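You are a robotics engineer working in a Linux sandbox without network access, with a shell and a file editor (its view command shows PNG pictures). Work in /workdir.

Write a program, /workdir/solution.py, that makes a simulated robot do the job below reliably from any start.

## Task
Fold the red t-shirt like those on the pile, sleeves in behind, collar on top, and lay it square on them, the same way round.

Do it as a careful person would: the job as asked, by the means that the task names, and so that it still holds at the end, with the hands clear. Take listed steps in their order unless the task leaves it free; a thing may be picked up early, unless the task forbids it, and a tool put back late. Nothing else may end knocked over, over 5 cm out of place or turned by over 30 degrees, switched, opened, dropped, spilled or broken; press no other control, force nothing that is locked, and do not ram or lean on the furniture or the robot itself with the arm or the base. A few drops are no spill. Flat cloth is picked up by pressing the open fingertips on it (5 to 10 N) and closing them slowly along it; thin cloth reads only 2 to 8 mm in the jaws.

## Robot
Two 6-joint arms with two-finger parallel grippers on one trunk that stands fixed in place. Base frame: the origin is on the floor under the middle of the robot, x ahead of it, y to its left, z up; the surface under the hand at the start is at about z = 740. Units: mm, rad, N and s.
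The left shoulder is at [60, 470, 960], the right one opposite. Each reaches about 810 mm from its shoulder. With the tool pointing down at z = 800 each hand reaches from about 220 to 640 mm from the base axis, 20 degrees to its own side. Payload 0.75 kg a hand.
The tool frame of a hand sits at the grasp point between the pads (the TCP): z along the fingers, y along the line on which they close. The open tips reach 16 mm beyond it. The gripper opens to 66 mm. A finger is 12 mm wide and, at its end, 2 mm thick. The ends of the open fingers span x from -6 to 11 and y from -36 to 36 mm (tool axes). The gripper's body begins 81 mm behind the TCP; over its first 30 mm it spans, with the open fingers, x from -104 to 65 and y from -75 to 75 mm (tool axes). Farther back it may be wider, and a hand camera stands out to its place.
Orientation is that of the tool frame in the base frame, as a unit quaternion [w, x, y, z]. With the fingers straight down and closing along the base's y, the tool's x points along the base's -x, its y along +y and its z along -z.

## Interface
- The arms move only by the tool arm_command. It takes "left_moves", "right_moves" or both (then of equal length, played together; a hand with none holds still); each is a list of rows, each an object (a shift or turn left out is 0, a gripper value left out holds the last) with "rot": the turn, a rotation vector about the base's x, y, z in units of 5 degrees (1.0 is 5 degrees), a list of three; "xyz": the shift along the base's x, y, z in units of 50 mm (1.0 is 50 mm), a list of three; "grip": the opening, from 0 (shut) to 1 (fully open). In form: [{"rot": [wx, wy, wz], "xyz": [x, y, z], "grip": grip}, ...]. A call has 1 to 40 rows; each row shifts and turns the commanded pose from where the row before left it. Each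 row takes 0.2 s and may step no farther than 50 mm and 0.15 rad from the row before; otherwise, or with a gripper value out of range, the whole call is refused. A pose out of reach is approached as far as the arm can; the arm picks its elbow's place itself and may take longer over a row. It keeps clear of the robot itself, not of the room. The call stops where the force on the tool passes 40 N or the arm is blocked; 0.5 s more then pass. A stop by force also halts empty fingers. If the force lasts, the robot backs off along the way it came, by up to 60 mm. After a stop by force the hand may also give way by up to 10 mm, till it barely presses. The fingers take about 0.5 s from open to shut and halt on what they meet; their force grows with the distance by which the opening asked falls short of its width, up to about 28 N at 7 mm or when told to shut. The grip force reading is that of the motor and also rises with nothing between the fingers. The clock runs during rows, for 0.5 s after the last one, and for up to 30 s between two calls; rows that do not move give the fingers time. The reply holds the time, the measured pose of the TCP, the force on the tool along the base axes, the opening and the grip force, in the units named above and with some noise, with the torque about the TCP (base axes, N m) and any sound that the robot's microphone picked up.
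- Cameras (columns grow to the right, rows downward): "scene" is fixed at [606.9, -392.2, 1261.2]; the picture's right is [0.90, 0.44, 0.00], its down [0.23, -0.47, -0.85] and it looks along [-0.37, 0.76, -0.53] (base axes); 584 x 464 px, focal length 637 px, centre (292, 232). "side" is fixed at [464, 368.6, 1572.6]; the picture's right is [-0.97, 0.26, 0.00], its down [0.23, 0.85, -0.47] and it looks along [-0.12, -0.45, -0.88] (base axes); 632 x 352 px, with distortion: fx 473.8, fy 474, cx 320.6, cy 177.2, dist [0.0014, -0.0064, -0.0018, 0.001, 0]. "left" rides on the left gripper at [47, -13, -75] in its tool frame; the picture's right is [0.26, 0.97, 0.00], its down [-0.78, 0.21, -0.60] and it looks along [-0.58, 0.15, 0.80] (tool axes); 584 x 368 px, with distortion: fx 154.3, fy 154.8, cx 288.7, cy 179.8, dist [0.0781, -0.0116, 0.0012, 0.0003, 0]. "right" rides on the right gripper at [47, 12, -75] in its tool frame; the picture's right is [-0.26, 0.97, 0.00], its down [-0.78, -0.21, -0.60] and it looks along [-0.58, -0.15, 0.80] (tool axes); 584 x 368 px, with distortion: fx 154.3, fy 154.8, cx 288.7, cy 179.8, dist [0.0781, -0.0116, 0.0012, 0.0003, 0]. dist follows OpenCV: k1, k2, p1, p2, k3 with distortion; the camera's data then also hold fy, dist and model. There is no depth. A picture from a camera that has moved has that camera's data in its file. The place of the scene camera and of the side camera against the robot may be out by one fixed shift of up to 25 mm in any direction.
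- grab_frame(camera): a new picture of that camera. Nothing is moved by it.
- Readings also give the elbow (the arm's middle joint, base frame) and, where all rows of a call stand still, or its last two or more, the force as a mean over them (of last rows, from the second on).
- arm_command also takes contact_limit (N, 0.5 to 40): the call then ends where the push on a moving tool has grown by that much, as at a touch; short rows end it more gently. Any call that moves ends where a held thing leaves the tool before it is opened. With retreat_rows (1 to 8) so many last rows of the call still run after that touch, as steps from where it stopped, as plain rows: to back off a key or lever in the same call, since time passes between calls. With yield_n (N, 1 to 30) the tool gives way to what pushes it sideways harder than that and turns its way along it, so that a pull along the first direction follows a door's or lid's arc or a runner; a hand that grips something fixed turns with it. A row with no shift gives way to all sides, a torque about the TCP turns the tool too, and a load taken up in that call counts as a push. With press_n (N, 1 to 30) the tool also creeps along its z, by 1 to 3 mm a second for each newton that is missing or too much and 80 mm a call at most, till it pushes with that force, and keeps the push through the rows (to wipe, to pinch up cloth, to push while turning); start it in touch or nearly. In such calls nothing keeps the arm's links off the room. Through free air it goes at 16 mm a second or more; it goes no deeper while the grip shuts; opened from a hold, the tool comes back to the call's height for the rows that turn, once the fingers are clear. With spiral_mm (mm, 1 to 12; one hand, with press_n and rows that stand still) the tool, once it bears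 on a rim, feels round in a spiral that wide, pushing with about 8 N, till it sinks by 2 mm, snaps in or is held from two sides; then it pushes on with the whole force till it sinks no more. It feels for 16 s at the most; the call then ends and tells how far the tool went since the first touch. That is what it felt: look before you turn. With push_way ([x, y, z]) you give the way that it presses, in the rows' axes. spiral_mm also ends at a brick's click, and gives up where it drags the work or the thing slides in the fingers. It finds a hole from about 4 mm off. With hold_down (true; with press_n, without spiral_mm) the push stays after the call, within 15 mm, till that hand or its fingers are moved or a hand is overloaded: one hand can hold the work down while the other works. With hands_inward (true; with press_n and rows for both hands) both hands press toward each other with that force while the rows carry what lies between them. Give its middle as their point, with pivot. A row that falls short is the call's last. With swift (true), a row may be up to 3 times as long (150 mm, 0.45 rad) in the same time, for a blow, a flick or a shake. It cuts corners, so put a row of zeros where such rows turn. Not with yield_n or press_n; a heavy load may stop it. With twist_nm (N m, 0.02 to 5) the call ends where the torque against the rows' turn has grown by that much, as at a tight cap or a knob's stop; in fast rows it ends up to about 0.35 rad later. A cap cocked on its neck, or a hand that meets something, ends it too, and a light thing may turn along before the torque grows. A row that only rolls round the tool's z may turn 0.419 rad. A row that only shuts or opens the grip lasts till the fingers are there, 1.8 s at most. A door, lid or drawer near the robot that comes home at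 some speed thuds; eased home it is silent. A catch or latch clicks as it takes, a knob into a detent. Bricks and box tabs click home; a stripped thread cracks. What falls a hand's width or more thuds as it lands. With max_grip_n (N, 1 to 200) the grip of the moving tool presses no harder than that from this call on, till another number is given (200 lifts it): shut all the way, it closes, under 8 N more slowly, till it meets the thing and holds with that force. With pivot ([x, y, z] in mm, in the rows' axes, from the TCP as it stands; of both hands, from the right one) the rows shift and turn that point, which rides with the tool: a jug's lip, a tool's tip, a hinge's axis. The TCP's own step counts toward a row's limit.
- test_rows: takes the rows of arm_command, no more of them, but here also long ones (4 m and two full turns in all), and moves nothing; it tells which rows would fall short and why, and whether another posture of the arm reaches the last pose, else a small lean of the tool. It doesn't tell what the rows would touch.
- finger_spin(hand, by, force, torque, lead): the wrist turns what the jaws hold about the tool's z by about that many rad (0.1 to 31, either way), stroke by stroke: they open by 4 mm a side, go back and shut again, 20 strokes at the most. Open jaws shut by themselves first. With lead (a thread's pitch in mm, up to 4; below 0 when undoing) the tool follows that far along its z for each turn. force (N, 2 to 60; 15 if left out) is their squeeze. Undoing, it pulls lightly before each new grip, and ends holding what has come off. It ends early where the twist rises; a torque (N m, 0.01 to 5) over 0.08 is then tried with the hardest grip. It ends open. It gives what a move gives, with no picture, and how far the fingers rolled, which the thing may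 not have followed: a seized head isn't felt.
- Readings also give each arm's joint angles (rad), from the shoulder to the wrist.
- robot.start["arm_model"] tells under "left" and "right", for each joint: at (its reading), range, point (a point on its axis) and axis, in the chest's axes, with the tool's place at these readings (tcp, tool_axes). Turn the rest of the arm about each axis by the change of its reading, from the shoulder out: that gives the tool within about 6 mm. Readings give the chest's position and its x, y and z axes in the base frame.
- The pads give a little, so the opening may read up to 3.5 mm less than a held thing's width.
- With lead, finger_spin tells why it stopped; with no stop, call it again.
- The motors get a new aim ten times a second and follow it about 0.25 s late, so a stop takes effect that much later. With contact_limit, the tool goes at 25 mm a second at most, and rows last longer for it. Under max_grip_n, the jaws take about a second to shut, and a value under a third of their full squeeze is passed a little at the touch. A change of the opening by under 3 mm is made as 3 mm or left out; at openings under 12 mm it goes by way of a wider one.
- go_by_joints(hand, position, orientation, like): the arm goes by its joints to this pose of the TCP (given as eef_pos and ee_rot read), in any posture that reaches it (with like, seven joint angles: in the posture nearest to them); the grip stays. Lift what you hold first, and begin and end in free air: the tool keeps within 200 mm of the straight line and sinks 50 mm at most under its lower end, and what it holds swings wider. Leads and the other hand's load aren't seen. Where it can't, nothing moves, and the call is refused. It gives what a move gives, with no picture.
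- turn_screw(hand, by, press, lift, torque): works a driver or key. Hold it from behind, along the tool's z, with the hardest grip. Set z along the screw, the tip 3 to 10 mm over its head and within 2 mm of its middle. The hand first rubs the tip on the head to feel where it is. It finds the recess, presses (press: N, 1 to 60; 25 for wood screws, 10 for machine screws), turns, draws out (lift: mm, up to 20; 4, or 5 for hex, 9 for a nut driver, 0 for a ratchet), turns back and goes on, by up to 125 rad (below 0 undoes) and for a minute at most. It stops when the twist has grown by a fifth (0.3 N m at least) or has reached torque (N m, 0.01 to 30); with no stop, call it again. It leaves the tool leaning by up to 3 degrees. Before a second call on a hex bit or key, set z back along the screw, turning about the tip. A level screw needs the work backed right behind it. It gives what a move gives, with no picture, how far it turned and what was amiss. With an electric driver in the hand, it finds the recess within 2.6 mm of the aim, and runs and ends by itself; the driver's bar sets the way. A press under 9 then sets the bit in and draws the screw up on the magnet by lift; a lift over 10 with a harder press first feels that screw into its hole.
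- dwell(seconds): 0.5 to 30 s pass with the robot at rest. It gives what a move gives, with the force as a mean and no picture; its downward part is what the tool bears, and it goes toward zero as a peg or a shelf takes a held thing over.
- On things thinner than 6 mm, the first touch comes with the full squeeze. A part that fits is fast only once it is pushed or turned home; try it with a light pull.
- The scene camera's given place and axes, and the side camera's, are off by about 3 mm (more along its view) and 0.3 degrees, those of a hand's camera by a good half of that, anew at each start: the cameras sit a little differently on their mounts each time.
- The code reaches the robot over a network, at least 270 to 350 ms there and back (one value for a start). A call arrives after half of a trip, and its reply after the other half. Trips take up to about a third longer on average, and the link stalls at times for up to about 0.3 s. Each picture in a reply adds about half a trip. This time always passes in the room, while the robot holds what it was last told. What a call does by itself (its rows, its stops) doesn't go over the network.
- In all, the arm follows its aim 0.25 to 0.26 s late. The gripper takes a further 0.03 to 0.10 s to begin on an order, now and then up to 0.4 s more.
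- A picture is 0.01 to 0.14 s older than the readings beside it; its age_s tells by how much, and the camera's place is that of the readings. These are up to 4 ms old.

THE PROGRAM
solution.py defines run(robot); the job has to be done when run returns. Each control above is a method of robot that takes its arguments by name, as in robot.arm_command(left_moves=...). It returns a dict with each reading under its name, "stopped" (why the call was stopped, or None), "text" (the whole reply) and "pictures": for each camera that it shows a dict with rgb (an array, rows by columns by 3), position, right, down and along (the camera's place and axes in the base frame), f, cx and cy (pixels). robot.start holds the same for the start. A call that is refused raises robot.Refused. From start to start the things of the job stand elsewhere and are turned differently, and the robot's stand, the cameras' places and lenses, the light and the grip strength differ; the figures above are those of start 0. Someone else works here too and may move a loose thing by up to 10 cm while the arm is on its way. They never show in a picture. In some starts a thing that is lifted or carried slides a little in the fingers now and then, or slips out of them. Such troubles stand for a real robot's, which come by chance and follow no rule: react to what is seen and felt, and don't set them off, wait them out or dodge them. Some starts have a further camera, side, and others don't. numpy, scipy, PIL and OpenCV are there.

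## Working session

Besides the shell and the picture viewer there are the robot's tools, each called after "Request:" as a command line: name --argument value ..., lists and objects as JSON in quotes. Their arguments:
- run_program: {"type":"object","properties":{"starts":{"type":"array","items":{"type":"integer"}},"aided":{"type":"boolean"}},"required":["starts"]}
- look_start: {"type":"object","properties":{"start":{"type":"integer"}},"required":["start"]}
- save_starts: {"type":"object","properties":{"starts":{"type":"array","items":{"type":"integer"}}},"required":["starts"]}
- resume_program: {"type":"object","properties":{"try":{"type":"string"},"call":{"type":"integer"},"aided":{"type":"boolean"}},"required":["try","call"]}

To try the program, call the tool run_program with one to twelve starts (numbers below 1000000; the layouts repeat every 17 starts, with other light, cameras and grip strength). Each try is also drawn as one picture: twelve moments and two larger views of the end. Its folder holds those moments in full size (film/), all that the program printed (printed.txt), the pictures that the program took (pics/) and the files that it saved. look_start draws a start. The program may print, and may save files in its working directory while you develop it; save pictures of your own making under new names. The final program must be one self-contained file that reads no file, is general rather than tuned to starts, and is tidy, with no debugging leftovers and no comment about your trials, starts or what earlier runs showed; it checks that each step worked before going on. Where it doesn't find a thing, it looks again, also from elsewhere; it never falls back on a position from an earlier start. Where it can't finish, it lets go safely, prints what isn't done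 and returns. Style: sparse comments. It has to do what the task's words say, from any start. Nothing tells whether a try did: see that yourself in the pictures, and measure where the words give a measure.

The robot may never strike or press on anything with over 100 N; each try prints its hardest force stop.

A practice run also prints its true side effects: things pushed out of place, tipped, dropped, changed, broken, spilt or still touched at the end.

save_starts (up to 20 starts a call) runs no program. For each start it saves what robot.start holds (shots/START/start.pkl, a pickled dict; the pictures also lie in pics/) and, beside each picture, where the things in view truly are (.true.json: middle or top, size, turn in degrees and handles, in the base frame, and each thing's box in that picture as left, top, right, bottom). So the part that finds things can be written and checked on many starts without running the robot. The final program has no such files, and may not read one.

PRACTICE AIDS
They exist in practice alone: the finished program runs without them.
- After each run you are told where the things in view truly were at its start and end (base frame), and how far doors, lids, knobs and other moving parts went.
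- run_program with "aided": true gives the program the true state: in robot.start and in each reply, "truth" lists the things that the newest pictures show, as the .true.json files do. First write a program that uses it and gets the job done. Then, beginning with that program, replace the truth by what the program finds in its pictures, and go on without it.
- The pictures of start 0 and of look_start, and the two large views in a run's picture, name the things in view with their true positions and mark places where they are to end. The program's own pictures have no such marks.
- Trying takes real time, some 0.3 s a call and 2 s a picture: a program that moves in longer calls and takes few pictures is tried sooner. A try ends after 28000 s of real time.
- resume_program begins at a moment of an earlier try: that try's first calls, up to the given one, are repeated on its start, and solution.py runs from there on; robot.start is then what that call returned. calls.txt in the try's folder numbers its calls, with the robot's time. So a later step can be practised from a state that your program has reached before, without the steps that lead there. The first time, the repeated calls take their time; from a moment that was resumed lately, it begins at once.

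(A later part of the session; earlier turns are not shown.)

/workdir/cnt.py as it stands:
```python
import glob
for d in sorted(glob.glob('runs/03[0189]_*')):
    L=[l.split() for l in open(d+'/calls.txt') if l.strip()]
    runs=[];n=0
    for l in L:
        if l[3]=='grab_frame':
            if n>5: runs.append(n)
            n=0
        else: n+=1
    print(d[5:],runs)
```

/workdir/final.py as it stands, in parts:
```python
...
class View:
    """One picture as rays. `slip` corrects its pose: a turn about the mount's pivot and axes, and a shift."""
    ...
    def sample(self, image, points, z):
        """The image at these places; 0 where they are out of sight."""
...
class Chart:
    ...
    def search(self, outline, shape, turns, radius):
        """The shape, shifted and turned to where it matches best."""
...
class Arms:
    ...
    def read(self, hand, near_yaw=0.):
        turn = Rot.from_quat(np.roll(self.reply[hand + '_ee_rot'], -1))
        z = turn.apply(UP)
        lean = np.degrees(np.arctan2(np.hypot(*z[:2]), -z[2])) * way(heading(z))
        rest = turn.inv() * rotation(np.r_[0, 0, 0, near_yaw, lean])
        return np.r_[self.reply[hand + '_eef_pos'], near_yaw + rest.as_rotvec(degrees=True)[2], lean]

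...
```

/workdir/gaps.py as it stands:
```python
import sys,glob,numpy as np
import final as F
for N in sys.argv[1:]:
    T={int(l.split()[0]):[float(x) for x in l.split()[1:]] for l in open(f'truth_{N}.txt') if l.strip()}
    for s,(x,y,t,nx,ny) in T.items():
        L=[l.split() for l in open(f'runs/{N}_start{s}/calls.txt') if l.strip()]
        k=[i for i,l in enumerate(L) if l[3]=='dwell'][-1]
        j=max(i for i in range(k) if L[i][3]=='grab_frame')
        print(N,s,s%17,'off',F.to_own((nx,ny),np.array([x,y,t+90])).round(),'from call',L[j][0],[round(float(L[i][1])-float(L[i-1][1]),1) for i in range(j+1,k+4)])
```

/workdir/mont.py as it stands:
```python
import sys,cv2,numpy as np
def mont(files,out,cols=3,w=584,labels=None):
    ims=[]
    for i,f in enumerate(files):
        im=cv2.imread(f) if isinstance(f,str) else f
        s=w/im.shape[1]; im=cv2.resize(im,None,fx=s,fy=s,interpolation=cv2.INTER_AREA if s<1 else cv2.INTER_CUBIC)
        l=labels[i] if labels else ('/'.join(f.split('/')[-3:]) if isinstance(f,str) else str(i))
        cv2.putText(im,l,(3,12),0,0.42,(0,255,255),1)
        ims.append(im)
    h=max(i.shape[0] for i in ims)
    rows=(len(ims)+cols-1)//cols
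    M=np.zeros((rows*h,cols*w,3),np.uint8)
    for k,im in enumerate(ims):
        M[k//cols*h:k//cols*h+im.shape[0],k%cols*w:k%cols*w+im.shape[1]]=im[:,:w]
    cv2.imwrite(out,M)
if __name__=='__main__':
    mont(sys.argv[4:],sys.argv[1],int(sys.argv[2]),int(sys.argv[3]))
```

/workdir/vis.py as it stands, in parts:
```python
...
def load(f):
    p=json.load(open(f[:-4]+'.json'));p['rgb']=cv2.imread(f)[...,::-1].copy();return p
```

Request:
run_program --starts '[226,227,228,229,230,231,232,233,234,235,236,237]'

```text
start 226: the program ran to its end; ended at 360 s after 176 calls; force stops 0; side effects: none; picture: runs/044_start226/film.png
truly, at the start (base frame, mm): red t-shirt middle [514.0, 132.0, 742.0], its own corners (two of the hem, then the upper outer ends) [[226.0, 266.0, 742.0], [290.0, -93.0, 743.0], [687.0, -117.0, 743.0], [591.0, 424.0, 743.0]], the middle of its top edge [735.0, 170.0, 742.0], 100% lying open; folded red t-shirt middle [503.0, 555.0, 771.0], turned -70.0 degrees; folded red t-shirt middle [511.0, 567.0, 750.0], turned -72.0 degrees
truly, at the end (base frame, mm): red t-shirt middle [491.0, 554.0, 795.0], its own corners (two of the hem, then the upper outer ends) [[554.0, 645.0, 794.0], [589.0, 550.0, 787.0], [553.0, 613.0, 791.0], [530.0, 558.0, 786.0]], the middle of its top edge [613.0, 603.0, 773.0], 29% lying open

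start 227: the program ran to its end; ended at 291 s after 144 calls; force stops 0; side effects: none; picture: runs/044_start227/film.png
truly, at the start (base frame, mm): red t-shirt middle [514.0, 132.0, 742.0], its own corners (two of the hem, then the upper outer ends) [[226.0, 266.0, 742.0], [290.0, -93.0, 743.0], [687.0, -117.0, 743.0], [591.0, 424.0, 743.0]], the middle of its top edge [735.0, 170.0, 742.0], 100% lying open; folded red t-shirt middle [401.0, 537.0, 771.0], turned -71.0 degrees; folded red t-shirt middle [410.0, 549.0, 750.0], turned -74.0 degrees
truly, at the end (base frame, mm): red t-shirt middle [412.0, 549.0, 796.0], its own corners (two of the hem, then the upper outer ends) [[504.0, 597.0, 791.0], [499.0, 531.0, 791.0], [490.0, 585.0, 797.0], [459.0, 578.0, 792.0]], the middle of its top edge [533.0, 585.0, 771.0], 29% lying open; folded red t-shirt middle [410.0, 549.0, 771.0], turned -78.0 degrees; folded red t-shirt middle [426.0, 554.0, 750.0], turned -78.0 degrees

start 228: the program ran to its end; ended at 344 s after 160 calls; force stops 0; side effects: none; picture: runs/044_start228/film.png
truly, at the start (base frame, mm): red t-shirt middle [514.0, 132.0, 742.0], its own corners (two of the hem, then the upper outer ends) [[226.0, 266.0, 742.0], [290.0, -93.0, 743.0], [687.0, -117.0, 743.0], [591.0, 424.0, 743.0]], the middle of its top edge [735.0, 170.0, 742.0], 100% lying open; folded red t-shirt middle [450.0, 574.0, 771.0], turned -92.0 degrees; folded red t-shirt middle [459.0, 576.0, 750.0], turned -94.0 degrees
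truly, at the end (base frame, mm): red t-shirt middle [447.0, 562.0, 795.0], its own corners (two of the hem, then the upper outer ends) [[552.0, 583.0, 796.0], [560.0, 496.0, 787.0], [507.0, 560.0, 809.0], [510.0, 564.0, 791.0]], the middle of its top edge [563.0, 529.0, 782.0], 28% lying open; folded red t-shirt middle [448.0, 572.0, 771.0], turned -97.0 degrees; folded red t-shirt middle [453.0, 560.0, 750.0], turned -98.0 degrees

start 229: the program ran to its end; ended at 282 s after 144 calls; force stops 0; side effects: none; picture: runs/044_start229/film.png
truly, at the start (base frame, mm): red t-shirt middle [514.0, 132.0, 742.0], its own corners (two of the hem, then the upper outer ends) [[226.0, 266.0, 742.0], [290.0, -93.0, 743.0], [687.0, -116.0, 743.0], [591.0, 424.0, 743.0]], the middle of its top edge [734.0, 171.0, 742.0], 100% lying open; folded red t-shirt middle [398.0, 556.0, 771.0], turned -89.0 degrees; folded red t-shirt middle [407.0, 561.0, 750.0], turned -91.0 degrees
truly, at the end (base frame, mm): red t-shirt middle [411.0, 544.0, 795.0], its own corners (two of the hem, then the upper outer ends) [[522.0, 606.0, 786.0], [498.0, 506.0, 788.0], [492.0, 556.0, 792.0], [445.0, 525.0, 787.0]], the middle of its top edge [536.0, 550.0, 772.0], 29% lying open; folded red t-shirt middle [409.0, 543.0, 771.0], turned -91.0 degrees; folded red t-shirt middle [416.0, 539.0, 750.0], turned -92.0 degrees

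start 230: the program ran to its end; ended at 292 s after 144 calls; force stops 0; side effects: none; picture: runs/044_start230/film.png
truly, at the start (base frame, mm): red t-shirt middle [514.0, 132.0, 742.0], its own corners (two of the hem, then the upper outer ends) [[226.0, 266.0, 742.0], [290.0, -93.0, 743.0], [687.0, -116.0, 743.0], [591.0, 424.0, 743.0]], the middle of its top edge [734.0, 171.0, 742.0], 100% lying open
truly, at the end (base frame, mm): red t-shirt middle [379.0, 548.0, 796.0], its own corners (two of the hem, then the upper outer ends) [[477.0, 567.0, 797.0], [486.0, 526.0, 790.0], [438.0, 589.0, 804.0], [430.0, 532.0, 790.0]], the middle of its top edge [505.0, 537.0, 778.0], 27% lying open; folded red t-shirt middle [382.0, 549.0, 771.0], turned -89.0 degrees; folded red t-shirt middle [392.0, 553.0, 750.0], turned -89.0 degrees

start 231: the program ran to its end; ended at 285 s after 145 calls; force stops 0; side effects: none; picture: runs/044_start231/film.png
truly, at the start (base frame, mm): red t-shirt middle [514.0, 132.0, 742.0], its own corners (two of the hem, then the upper outer ends) [[226.0, 266.0, 742.0], [290.0, -93.0, 743.0], [687.0, -117.0, 743.0], [591.0, 424.0, 743.0]], the middle of its top edge [735.0, 170.0, 742.0], 100% lying open; folded red t-shirt middle [410.0, 538.0, 771.0], turned -89.0 degrees; folded red t-shirt middle [419.0, 542.0, 750.0], turned -92.0 degrees
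truly, at the end (base frame, mm): red t-shirt middle [420.0, 544.0, 796.0], its own corners (two of the hem, then the upper outer ends) [[533.0, 582.0, 787.0], [518.0, 522.0, 793.0], [487.0, 568.0, 804.0], [474.0, 540.0, 786.0]], the middle of its top edge [540.0, 530.0, 778.0], 28% lying open; folded red t-shirt middle [417.0, 541.0, 771.0], turned -91.0 degrees; folded red t-shirt middle [428.0, 539.0, 750.0], turned -92.0 degrees

start 232: the program ran to its end; ended at 301 s after 153 calls; force stops 0; side effects: none; picture: runs/044_start232/film.png
truly, at the start (base frame, mm): red t-shirt middle [514.0, 132.0, 742.0], its own corners (two of the hem, then the upper outer ends) [[226.0, 266.0, 742.0], [290.0, -93.0, 743.0], [687.0, -117.0, 743.0], [591.0, 424.0, 743.0]], the middle of its top edge [735.0, 170.0, 742.0], 100% lying open; folded red t-shirt middle [417.0, 552.0, 771.0], turned -80.0 degrees; folded red t-shirt middle [428.0, 565.0, 750.0], turned -83.0 degrees
truly, at the end (base frame, mm): red t-shirt middle [432.0, 547.0, 794.0], its own corners (two of the hem, then the upper outer ends) [[526.0, 590.0, 794.0], [535.0, 531.0, 795.0], [502.0, 563.0, 808.0], [485.0, 559.0, 792.0]], the middle of its top edge [555.0, 556.0, 778.0], 28% lying open; folded red t-shirt middle [433.0, 550.0, 771.0], turned -83.0 degrees; folded red t-shirt middle [446.0, 550.0, 750.0], turned -85.0 degrees

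start 233: the program ran to its end; ended at 342 s after 168 calls; force stops 0; side effects: none; picture: runs/044_start233/film.png
truly, at the start (base frame, mm): red t-shirt middle [514.0, 132.0, 742.0], its own corners (two of the hem, then the upper outer ends) [[226.0, 266.0, 742.0], [290.0, -93.0, 743.0], [687.0, -117.0, 743.0], [591.0, 424.0, 743.0]], the middle of its top edge [735.0, 170.0, 742.0], 100% lying open; folded red t-shirt middle [533.0, 557.0, 771.0], turned -81.0 degrees; folded red t-shirt middle [545.0, 569.0, 750.0], turned -84.0 degrees
truly, at the end (base frame, mm): red t-shirt middle [548.0, 559.0, 793.0], its own corners (two of the hem, then the upper outer ends) [[661.0, 615.0, 789.0], [677.0, 523.0, 788.0], [588.0, 593.0, 794.0], [601.0, 554.0, 786.0]], the middle of its top edge [663.0, 585.0, 793.0], 27% lying open; folded red t-shirt middle [541.0, 563.0, 771.0], turned -80.0 degrees; folded red t-shirt middle [543.0, 564.0, 750.0], turned -81.0 degrees

start 234: the program ran to its end; ended at 337 s after 168 calls; force stops 0; side effects: none; picture: runs/044_start234/film.png
truly, at the start (base frame, mm): red t-shirt middle [514.0, 132.0, 742.0], its own corners (two of the hem, then the upper outer ends) [[226.0, 266.0, 742.0], [290.0, -93.0, 743.0], [687.0, -117.0, 743.0], [591.0, 424.0, 743.0]], the middle of its top edge [735.0, 170.0, 742.0], 100% lying open; folded red t-shirt middle [487.0, 547.0, 771.0], turned -73.0 degrees; folded red t-shirt middle [497.0, 560.0, 750.0], turned -76.0 degrees
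truly, at the end (base frame, mm): red t-shirt middle [473.0, 545.0, 795.0], its own corners (two of the hem, then the upper outer ends) [[564.0, 586.0, 790.0], [561.0, 542.0, 791.0], [553.0, 584.0, 797.0], [509.0, 549.0, 789.0]], the middle of its top edge [596.0, 583.0, 770.0], 29% lying open; folded red t-shirt middle [473.0, 545.0, 771.0], turned -77.0 degrees; folded red t-shirt middle [484.0, 548.0, 750.0], turned -79.0 degrees

start 235: the program ran to its end; ended at 351 s after 176 calls; force stops 0; side effects: none; picture: runs/044_start235/film.png
truly, at the start (base frame, mm): red t-shirt middle [514.0, 132.0, 742.0], its own corners (two of the hem, then the upper outer ends) [[226.0, 266.0, 742.0], [290.0, -93.0, 743.0], [687.0, -117.0, 743.0], [591.0, 424.0, 743.0]], the middle of its top edge [735.0, 170.0, 742.0], 100% lying open
truly, at the end (base frame, mm): red t-shirt middle [496.0, 586.0, 795.0], its own corners (two of the hem, then the upper outer ends) [[622.0, 650.0, 798.0], [609.0, 566.0, 789.0], [553.0, 604.0, 793.0], [545.0, 556.0, 800.0]], the middle of its top edge [612.0, 594.0, 787.0], 28% lying open; folded red t-shirt middle [495.0, 592.0, 771.0], turned -88.0 degrees; folded red t-shirt middle [497.0, 587.0, 750.0], turned -89.0 degrees

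start 236: the program ran to its end; ended at 327 s after 153 calls; force stops 0; side effects: none; picture: runs/044_start236/film.png
truly, at the start (base frame, mm): red t-shirt middle [514.0, 132.0, 742.0], its own corners (two of the hem, then the upper outer ends) [[226.0, 266.0, 742.0], [290.0, -93.0, 743.0], [687.0, -117.0, 743.0], [591.0, 424.0, 743.0]], the middle of its top edge [735.0, 170.0, 742.0], 100% lying open; folded red t-shirt middle [448.0, 546.0, 771.0], turned -80.0 degrees; folded red t-shirt middle [459.0, 558.0, 750.0], turned -83.0 degrees
truly, at the end (base frame, mm): red t-shirt middle [461.0, 552.0, 796.0], its own corners (two of the hem, then the upper outer ends) [[588.0, 577.0, 787.0], [560.0, 517.0, 790.0], [523.0, 583.0, 795.0], [504.0, 537.0, 787.0]], the middle of its top edge [583.0, 557.0, 786.0], 27% lying open; folded red t-shirt middle [464.0, 548.0, 771.0], turned -91.0 degrees; folded red t-shirt middle [473.0, 548.0, 750.0], turned -90.0 degrees

start 237: the program ran to its end; ended at 391 s after 193 calls; force stops 0; side effects: none; picture: runs/044_start237/film.png
truly, at the start (base frame, mm): red t-shirt middle [514.0, 132.0, 742.0], its own corners (two of the hem, then the upper outer ends) [[226.0, 266.0, 742.0], [290.0, -93.0, 743.0], [687.0, -117.0, 743.0], [591.0, 424.0, 743.0]], the middle of its top edge [735.0, 170.0, 742.0], 100% lying open; folded red t-shirt middle [500.0, 564.0, 771.0], turned -94.0 degrees; folded red t-shirt middle [509.0, 563.0, 750.0], turned -96.0 degrees
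truly, at the end (base frame, mm): red t-shirt middle [496.0, 562.0, 796.0], its own corners (two of the hem, then the upper outer ends) [[607.0, 632.0, 786.0], [602.0, 487.0, 792.0], [566.0, 588.0, 791.0], [550.0, 554.0, 786.0]], the middle of its top edge [618.0, 555.0, 782.0], 27% lying open; folded red t-shirt middle [499.0, 563.0, 771.0], turned -93.0 degrees; folded red t-shirt middle [498.0, 557.0, 750.0], turned -94.0 degrees
```

```bash
cd /workdir && cat > truth_044.txt <<'E'
226 491 554 -71 491 554
227 410 549 -78 412 549
228 448 572 -97 447 562
229 409 543 -91 411 544
230 382 549 -89 379 548
231 417 541 -91 420 544
232 433 550 -83 432 547
233 541 563 -80 548 559
234 473 545 -77 473 545
235 495 592 -88 496 586
236 464 548 -91 461 552
237 499 563 -93 496 562
E
python3 meas.py 044 | cut -c1-110; cat runs/044_*/printed.txt; sed -i 's/03\[0189\]/044/' cnt.py; python3 cnt.py; grep -c dwell runs/044_*/calls.txt
```

```text
226 true middle off [0. 0.] | width [192, 199, 207, 212, 201] length [235, 239, 242] | sides [(96, -96), (100,
227 true middle off [ 2. -0.] | width [196, 201, 209, 216, 215] length [239, 238, 228] | sides [(93, -103), (9
228 true middle off [  0. -10.] | width [197, 204, 210, 206, 196] length [234, 195, 231] | sides [(94, -103), 
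229 true middle off [2. 1.] | width [192, 197, 209, 214, 213] length [235, 238, 239] | sides [(98, -94), (100,
230 true middle off [-3. -1.] | width [186, 192, 199, 207, 209] length [241, 196, 231] | sides [(95, -91), (94
231 true middle off [3. 3.] | width [187, 194, 205, 216, 218] length [225, 197, 234] | sides [(91, -96), (94, 
232 true middle off [-1. -3.] | width [194, 198, 209, 208, 203] length [230, 198, 232] | sides [(94, -100), (9
233 true middle off [ 6. -5.] | width [195, 205, 213, 221, 221] length [239, 227, 234] | sides [(94, -101), (9
234 true middle off [0. 0.] | width [185, 193, 202, 206, 208] length [233, 236, 237] | sides [(92, -93), (92, 
235 true middle off [ 1. -6.] | width [191, 205, 210, 216, 214] length [239, 204, 237] | sides [(88, -103), (8
236 true middle off [-3.  4.] | width [189, 196, 204, 215, 217] length [233, 218, 226] | sides [(95, -94), (99
237 true middle off [-3. -1.] | width [180, 190, 201, 221, 214] length [230, 201, 218] | sides [(86, -94), (91
044_start226 [8, 8, 9]
044_start227 [8, 8, 9]
044_start228 [8, 8, 9]
044_start229 [8, 8, 9]
044_start230 [8, 8, 9]
044_start231 [8, 8, 10]
044_start232 [8, 8, 10]
044_start233 [8, 8, 9]
044_start234 [8, 8, 9]
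044_start235 [8, 8, 9]
044_start236 [8, 8, 10]
044_start237 [8, 8, 8, 9]
runs/044_start226/calls.txt:1
runs/044_start227/calls.txt:1
runs/044_start228/calls.txt:1
runs/044_start229/calls.txt:1
runs/044_start230/calls.txt:1
runs/044_start231/calls.txt:1
runs/044_start232/calls.txt:1
runs/044_start233/calls.txt:1
runs/044_start234/calls.txt:1
runs/044_start235/calls.txt:1
runs/044_start236/calls.txt:1
runs/044_start237/calls.txt:1
```

View /workdir/v/a.png

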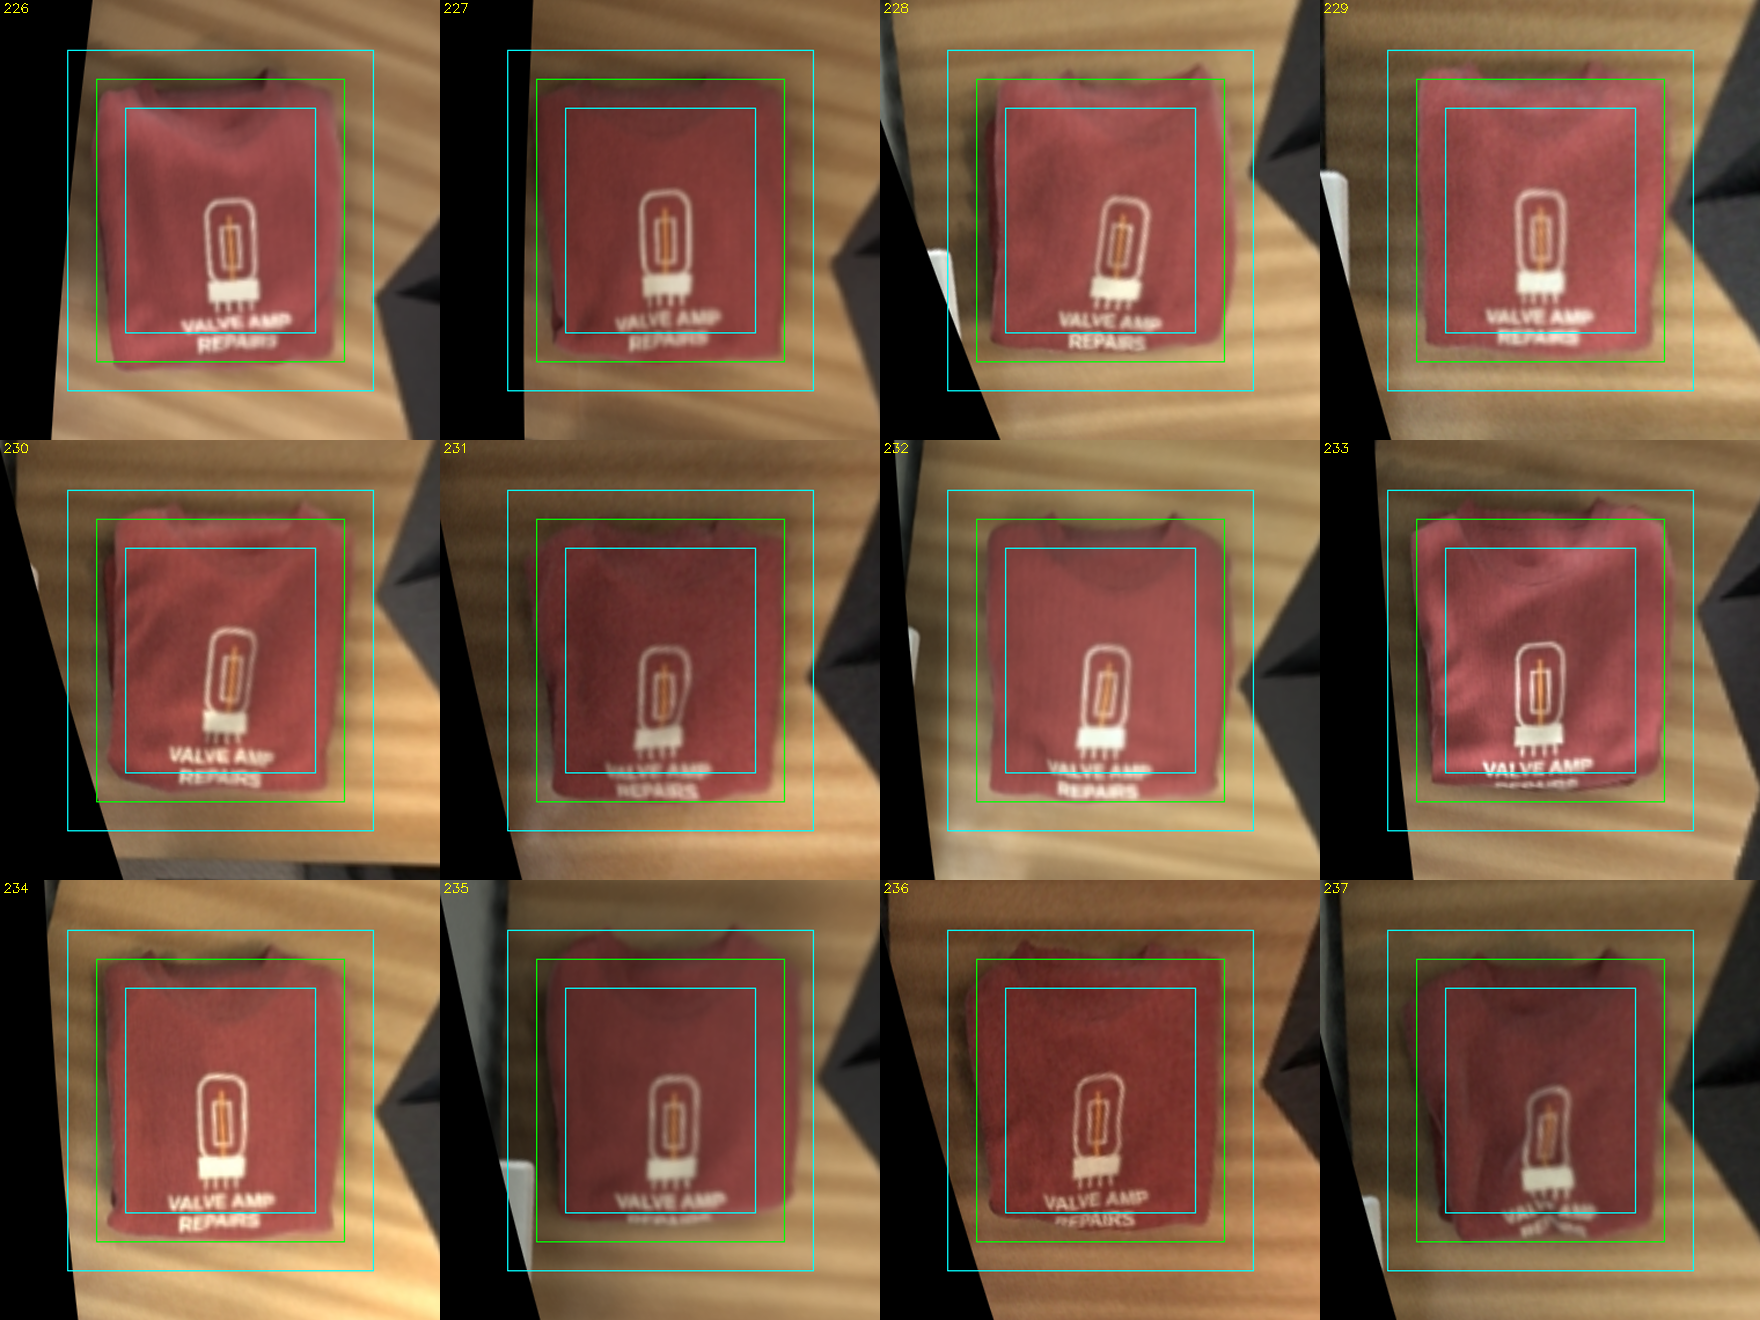

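View /workdir/runs/044_start226/film.png

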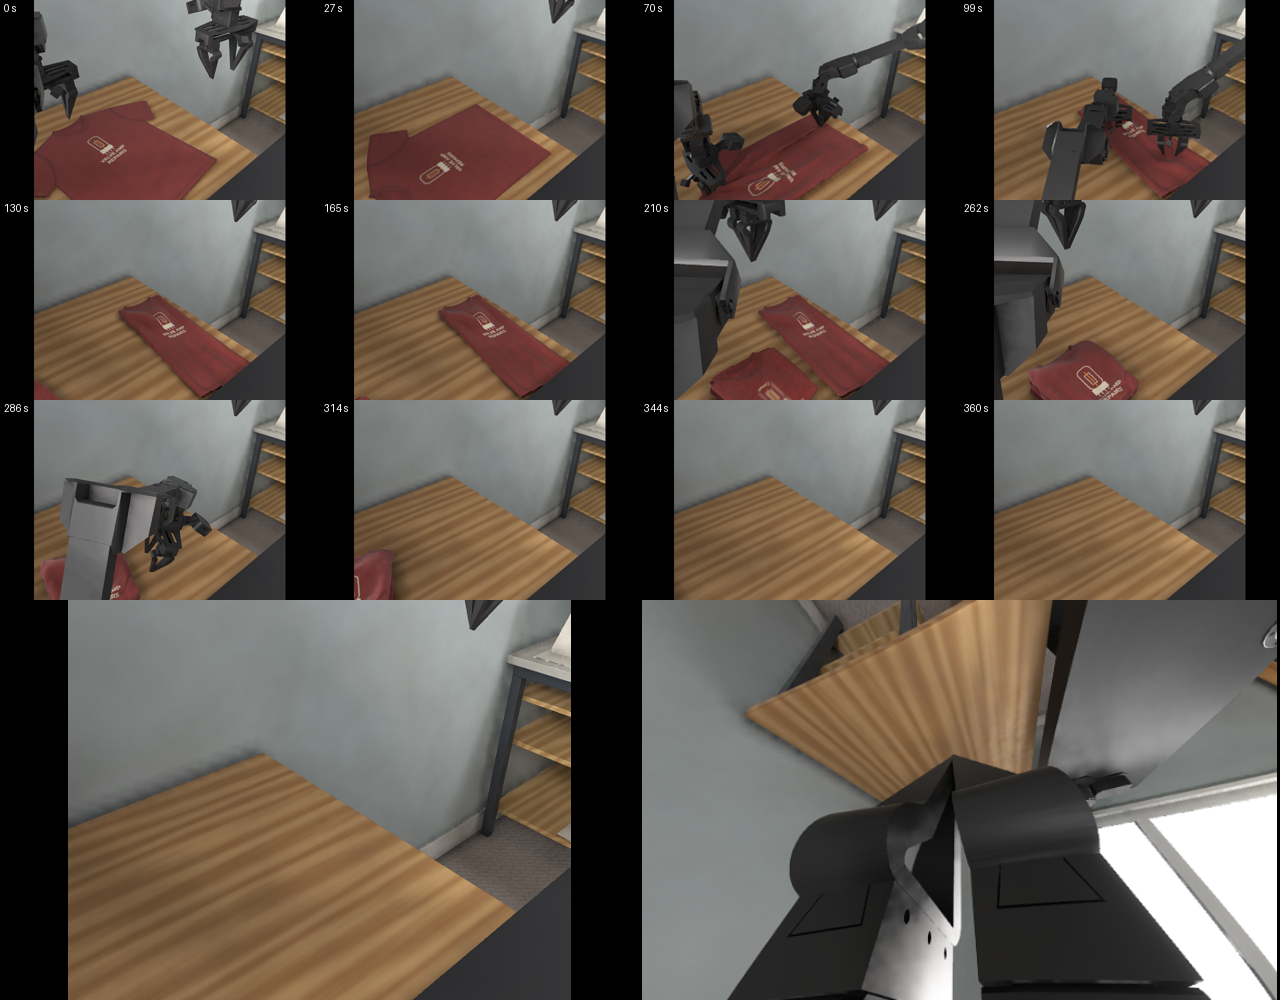

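Request:
run_program --starts '[238,239,240,241,242]'

```text
start 238: the program ran to its end; ended at 390 s after 185 calls; force stops 0; side effects: none; picture: runs/045_start238/film.png
truly, at the start (base frame, mm): red t-shirt middle [514.0, 132.0, 742.0], its own corners (two of the hem, then the upper outer ends) [[226.0, 266.0, 742.0], [290.0, -93.0, 743.0], [687.0, -116.0, 743.0], [591.0, 424.0, 743.0]], the middle of its top edge [734.0, 171.0, 742.0], 100% lying open; folded red t-shirt middle [463.0, 547.0, 771.0], turned -72.0 degrees
truly, at the end (base frame, mm): red t-shirt middle [458.0, 542.0, 798.0], its own corners (two of the hem, then the upper outer ends) [[521.0, 613.0, 787.0], [545.0, 509.0, 792.0], [559.0, 568.0, 783.0], [524.0, 513.0, 795.0]], the middle of its top edge [592.0, 573.0, 771.0], 29% lying open; folded red t-shirt middle [467.0, 539.0, 771.0], turned -80.0 degrees

start 239: the program ran to its end; ended at 341 s after 168 calls; force stops 0; side effects: none; picture: runs/045_start239/film.png
truly, at the start (base frame, mm): red t-shirt middle [514.0, 132.0, 742.0], its own corners (two of the hem, then the upper outer ends) [[226.0, 266.0, 742.0], [290.0, -93.0, 743.0], [687.0, -117.0, 743.0], [591.0, 424.0, 743.0]], the middle of its top edge [735.0, 170.0, 742.0], 100% lying open; folded red t-shirt middle [402.0, 564.0, 771.0], turned -78.0 degrees; folded red t-shirt middle [413.0, 577.0, 750.0], turned -81.0 degrees
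truly, at the end (base frame, mm): red t-shirt middle [406.0, 573.0, 796.0], its own corners (two of the hem, then the upper outer ends) [[531.0, 664.0, 792.0], [537.0, 569.0, 796.0], [456.0, 612.0, 792.0], [430.0, 570.0, 793.0]], the middle of its top edge [516.0, 582.0, 803.0], 26% lying open; folded red t-shirt middle [415.0, 571.0, 771.0], turned -78.0 degrees

start 240: the program ran to its end; ended at 291 s after 144 calls; force stops 0; side effects: none; picture: runs/045_start240/film.png
truly, at the start (base frame, mm): red t-shirt middle [514.0, 132.0, 742.0], its own corners (two of the hem, then the upper outer ends) [[226.0, 266.0, 742.0], [290.0, -93.0, 743.0], [687.0, -117.0, 743.0], [591.0, 424.0, 743.0]], the middle of its top edge [735.0, 170.0, 742.0], 100% lying open; folded red t-shirt middle [375.0, 581.0, 771.0], turned -83.0 degrees; folded red t-shirt middle [387.0, 590.0, 750.0], turned -86.0 degrees
truly, at the end (base frame, mm): red t-shirt middle [384.0, 575.0, 795.0], its own corners (two of the hem, then the upper outer ends) [[500.0, 622.0, 786.0], [478.0, 555.0, 791.0], [449.0, 603.0, 790.0], [424.0, 578.0, 787.0]], the middle of its top edge [508.0, 591.0, 779.0], 29% lying open; folded red t-shirt middle [385.0, 577.0, 771.0], turned -86.0 degrees; folded red t-shirt middle [397.0, 583.0, 750.0], turned -86.0 degrees

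start 241: the program ran to its end; ended at 285 s after 144 calls; force stops 0; side effects: none; picture: runs/045_start241/film.png
truly, at the start (base frame, mm): red t-shirt middle [514.0, 132.0, 742.0], its own corners (two of the hem, then the upper outer ends) [[226.0, 266.0, 742.0], [290.0, -93.0, 743.0], [687.0, -117.0, 743.0], [591.0, 424.0, 743.0]], the middle of its top edge [735.0, 170.0, 742.0], 100% lying open; folded red t-shirt middle [411.0, 574.0, 771.0], turned -89.0 degrees; folded red t-shirt middle [420.0, 577.0, 750.0], turned -92.0 degrees
truly, at the end (base frame, mm): red t-shirt middle [413.0, 571.0, 795.0], its own corners (two of the hem, then the upper outer ends) [[522.0, 600.0, 789.0], [504.0, 538.0, 793.0], [475.0, 602.0, 795.0], [462.0, 555.0, 788.0]], the middle of its top edge [537.0, 569.0, 775.0], 28% lying open; folded red t-shirt middle [413.0, 571.0, 771.0], turned -93.0 degrees; folded red t-shirt middle [421.0, 570.0, 750.0], turned -93.0 degrees

start 242: the program ran to its end; ended at 294 s after 144 calls; force stops 0; side effects: none; picture: runs/045_start242/film.png
truly, at the start (base frame, mm): red t-shirt middle [514.0, 132.0, 742.0], its own corners (two of the hem, then the upper outer ends) [[226.0, 266.0, 742.0], [290.0, -93.0, 743.0], [687.0, -117.0, 743.0], [591.0, 424.0, 743.0]], the middle of its top edge [735.0, 170.0, 742.0], 100% lying open; folded red t-shirt middle [417.0, 566.0, 771.0], turned -93.0 degrees; folded red t-shirt middle [426.0, 566.0, 750.0], turned -96.0 degrees
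truly, at the end (base frame, mm): red t-shirt middle [411.0, 566.0, 796.0], its own corners (two of the hem, then the upper outer ends) [[525.0, 579.0, 786.0], [498.0, 532.0, 796.0], [478.0, 589.0, 795.0], [462.0, 555.0, 791.0]], the middle of its top edge [536.0, 554.0, 780.0], 28% lying open; folded red t-shirt middle [416.0, 567.0, 771.0], turned -96.0 degrees; folded red t-shirt middle [426.0, 561.0, 750.0], turned -97.0 degrees
```

```bash
cd /workdir && cat > truth_045.txt <<'E'
238 467 539 -80 458 542
239 415 571 -78 406 573
240 385 577 -86 384 575
241 413 571 -93 413 571
242 416 567 -96 411 566
E
python3 meas.py 045 | cut -c1-230; cat runs/045_*/printed.txt; sed -i 's/044/045/' cnt.py; python3 cnt.py; python3 gaps.py 045
```

```text
238 true middle off [-8.  5.] | width [180, 194, 206, 215, 218] length [236, 250, 240] | sides [(90, -90), (98, -96), (105, -101), (105, -110), (107, -111)] ends [(-116, 120), (-131, 119), (-124, 116)]
239 true middle off [-8.  4.] | width [182, 191, 204, 213, 188] length [235, 196, 250] | sides [(92, -90), (91, -100), (98, -106), (102, -111), (93, -95)] ends [(-121, 114), (-92, 104), (-121, 129)]
240 true middle off [-1. -2.] | width [204, 204, 210, 213, 215] length [237, 210, 234] | sides [(101, -103), (98, -106), (100, -110), (103, -110), (105, -110)] ends [(-109, 128), (-84, 126), (-102, 132)]
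241 true middle off [0. 0.] | width [188, 194, 200, 207, 210] length [237, 194, 234] | sides [(90, -98), (94, -100), (100, -100), (104, -103), (108, -102)] ends [(-111, 126), (-76, 118), (-109, 125)]
242 true middle off [-5. -2.] | width [190, 195, 202, 206, 210] length [236, 239, 234] | sides [(96, -94), (94, -101), (98, -104), (99, -107), (97, -113)] ends [(-124, 112), (-126, 113), (-114, 120)]
045_start238 [8, 8, 8, 9]
045_start239 [8, 8, 7, 9]
045_start240 [8, 8, 9]
045_start241 [8, 8, 9]
045_start242 [8, 8, 9]
045 238 0 off [-8.  5.] from call 120 [1.9, 16.5, 2.0, 3.7, 1.8, 8.1, 1.6, 1.7]
045 239 1 off [-8.  4.] from call 119 [1.8, 10.1, 1.8, 3.6, 1.9, 8.0, 1.6, 1.6]
045 240 2 off [-1. -2.] from call 95 [1.9, 9.9, 1.8, 3.6, 1.8, 8.1, 1.6, 1.6]
045 241 3 off [0. 0.] from call 95 [1.9, 10.3, 1.8, 3.4, 1.8, 8.1, 2.0, 1.6]
045 242 4 off [-5. -2.] from call 95 [1.8, 10.1, 1.9, 3.7, 1.9, 8.1, 1.6, 1.7]
```

View /workdir/v/a.png

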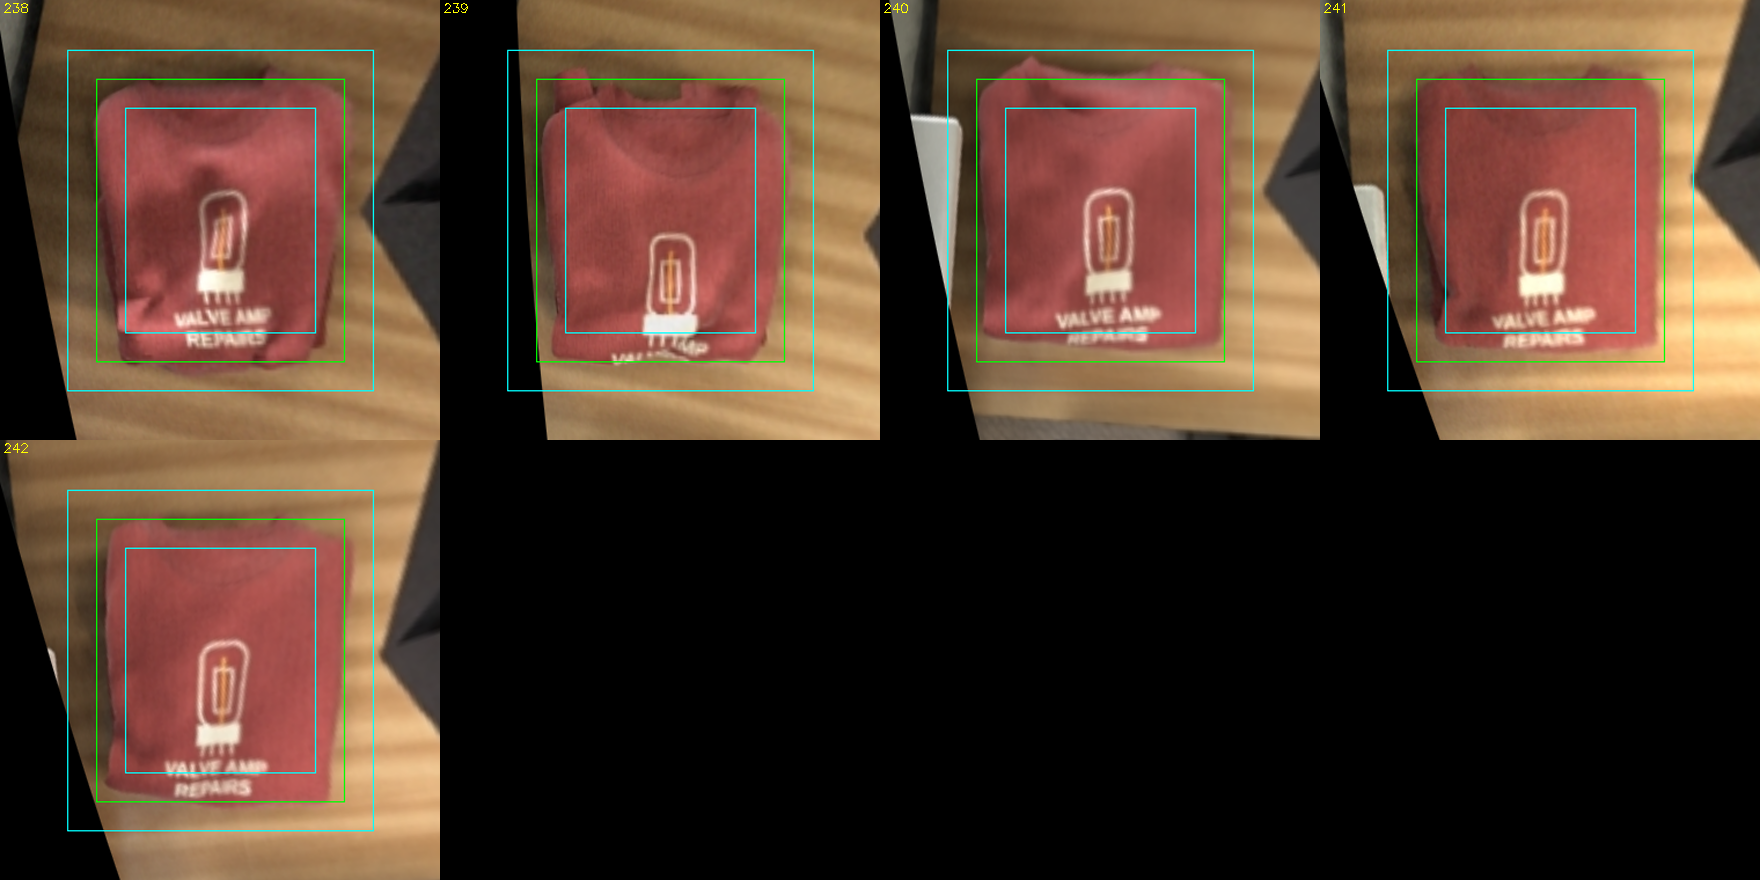

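```bash
cd /workdir && python3 - <<'E'
import glob,re,numpy as np,final as F
for d in sorted(glob.glob('runs/04[023]_*')):
    L=open(d+'/log.txt').read().split('\n')
    k=max(i for i,l in enumerate(L) if l.startswith('  shove') and i<[j for j,m in enumerate(L) if 'fold_onto_pile' in m][0])
    out=[]
    for i in range(k,len(L)):
        l=L[i]
        if 'fold_onto_pile' in l: break
        if l.startswith('SHIRT'): 
            s=np.array(re.search(r'\[(.*?)\]',l).group(1).split(),float);out.append(f'S x{s[0]:.0f} y{s[1]:.0f} t{s[2]:.0f} h{s[3]:.0f}')
        m=re.findall(r'e\[(.*?)\] Fz \S+ w (\S+) (\S+)',l)
        if l.startswith('  pinch') and len(m)==2 and float(m[0][0].split()[2])<-25 and float(m[0][1])<16: out.append(f'w {m[0][1]} {m[1][1]} |')
    print(d[5:],*out)
E
grep -o 'start [0-9]*' /dev/null; sed -n 88,135p runs/045_start239/calls.txt | tr '\n' ';'
```

```text
040_start189 S x441 y-65 t-6 h8 w 7.0 7.0 |
040_start203 S x438 y-69 t-7 h9 w 7.6 3.9 |
040_start214 S x451 y-63 t-3 h9 w 5.5 6.7 |
042_start137 S x442 y-64 t-5 h9 w 6.7 4.4 | S x451 y-67 t-8 h12 w 7.0 6.3 |
042_start189 S x443 y-64 t-5 h8 w 7.0 7.0 | S x449 y-64 t-7 h10 w 7.4 6.3 |
042_start190 S x446 y-54 t-2 h8 w 6.7 7.0 | S x453 y-52 t-2 h11 w 7.0 6.7 |
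042_start192 S x449 y-64 t-4 h8 w 6.2 6.9 | S x461 y-68 t-6 h10 w 7.2 6.6 |
042_start193 S x442 y-58 t-2 h7 w 7.2 6.7 | S x444 y-56 t-3 h13 w 7.2 7.2 |
042_start202 S x449 y-58 t-4 h7 w 7.0 7.5 | S x463 y-57 t-6 h8 w 6.2 6.8 |
042_start203 S x438 y-69 t-6 h7 w 7.5 7.6 | S x441 y-69 t-7 h12 w 7.5 7.0 |
042_start205 S x434 y-65 t-4 h10 w 7.4 7.1 | S x440 y-60 t-5 h14 w 7.1 6.4 |
042_start212 S x448 y-68 t-4 h6 w 6.8 6.8 | S x451 y-66 t-5 h8 w 7.0 6.5 |
042_start214 S x450 y-50 t-3 h9 w 6.5 6.7 |
042_start215 S x450 y-58 t-5 h5 w 6.8 4.3 | S x461 y-58 t-4 h6 S x460 y-59 t-4 h6 S x460 y-56 t-4 h7 w 6.5 6.5 |
042_start221 S x441 y-51 t2 h6 S x443 y-53 t1 h6 S x442 y-53 t1 h6 w 6.8 5.0 |
043_start189 S x444 y-67 t-7 h8 w 7.4 6.7 | S x451 y-71 t-10 h12 w 7.0 7.0 | S x448 y-75 t-12 h16 w 7.0 7.0 |
043_start192 S x445 y-62 t-4 h7 w 7.4 6.2 | S x453 y-64 t-7 h9 S x455 y-64 t-8 h9 S x453 y-65 t-9 h10 w 7.8 6.7 |
043_start193 S x444 y-60 t-4 h7 w 6.5 5.7 | S x460 y-66 t-7 h8 S x460 y-66 t-6 h8 S x459 y-65 t-6 h9 w 7.2 7.8 | S x461 y-68 t-6 h10 S x460 y-67 t-5 h10 S x459 y-66 t-4 h11 w 7.4 8.4 |
043_start203 S x437 y-71 t-6 h8 w 7.8 6.5 | S x444 y-70 t-8 h10 w 7.8 6.4 |
043_start205 S x435 y-66 t-4 h11 w 9.2 5.8 | S x434 y-63 t-4 h15 w 7.4 6.9 |
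043_start212 S x447 y-65 t-5 h7 w 7.0 7.3 | S x447 y-66 t-5 h11 w 7.8 7.0 |
043_start214 S x445 y-55 t-4 h9 w 7.4 7.2 |
043_start215 S x448 y-64 t-3 h10 w 7.2 6.5 |
88 172.9 s grab_frame;89 173.4 s grab_frame;90 177.0 s arm_command;91 177.3 s grab_frame;92 177.8 s grab_frame;93 178.3 s grab_frame;94 184.5 s arm_command;95 184.8 s grab_frame;96 186.6 s arm_command;97 197.0 s arm_command;98 198.9 s arm_command;99 200.7 s arm_command;100 204.9 s arm_command;101 206.7 s arm_command;102 213.4 s arm_command;103 213.7 s grab_frame;104 214.2 s grab_frame;105 214.8 s grab_frame;106 218.3 s arm_command;107 218.7 s grab_frame;108 219.2 s grab_frame;109 219.7 s grab_frame;110 224.1 s arm_command;111 224.4 s grab_frame;112 224.9 s grab_frame;113 225.4 s grab_frame;114 229.1 s arm_command;115 229.4 s grab_frame;116 229.9 s grab_frame;117 230.4 s grab_frame;118 236.2 s arm_command;119 236.5 s grab_frame;120 238.3 s arm_command;121 248.4 s arm_command;122 250.2 s arm_command;123 253.8 s arm_command;124 255.7 s dwell;125 263.7 s arm_command;126 265.3 s arm_command;127 266.9 s arm_command;128 273.6 s arm_command;129 273.9 s grab_frame;130 274.4 s grab_frame;131 274.9 s grab_frame;132 277.5 s arm_command;133 277.8 s grab_frame;134 278.3 s grab_frame;135 278.8 s grab_frame;
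```

```bash
cd /workdir && cat > relook.py <<'E'
import sys,glob,cv2,numpy as np
import final as F
from vis import load
from mont import mont
ims=[];labs=[]
for d in sys.argv[1:]:
    fs=[f for f in sorted(glob.glob(d+'/pics/*.png')) if not f.split('/')[-1].startswith('000')]
    V=lambda f:F.View(f.split('_')[-1][:-4],load(f))
    rights=[i for i,f in enumerate(fs) if f.endswith('right.png')]
    L=[l.split() for l in open(d+'/calls.txt') if l.strip()]
    dw=[i for i,l in enumerate(L) if l[3]=='dwell'][-1]
    n=sum(l[3]=='grab_frame' for l in L[:dw])
    sel=[fs[i] for i in rights if i<n][-4:]
    for f in (sel[-3],sel[-1]):
        v=V(f);X,Y=np.meshgrid(np.arange(740,160,-1.),np.arange(110,-240,-1.),indexing='ij')
        ims.append(np.dstack([v.sample(load(f)['rgb'][...,c],np.dstack([X,Y]),746) for c in (2,1,0)]).clip(0,255).astype('u1'));labs.append(d[-3:]+' '+f.split('/')[-1])
mont(ims,'v/b.png',6,320,labs)
E
python3 relook.py runs/044_start237 runs/045_start238 runs/045_start239
```

```text
(no output)
```

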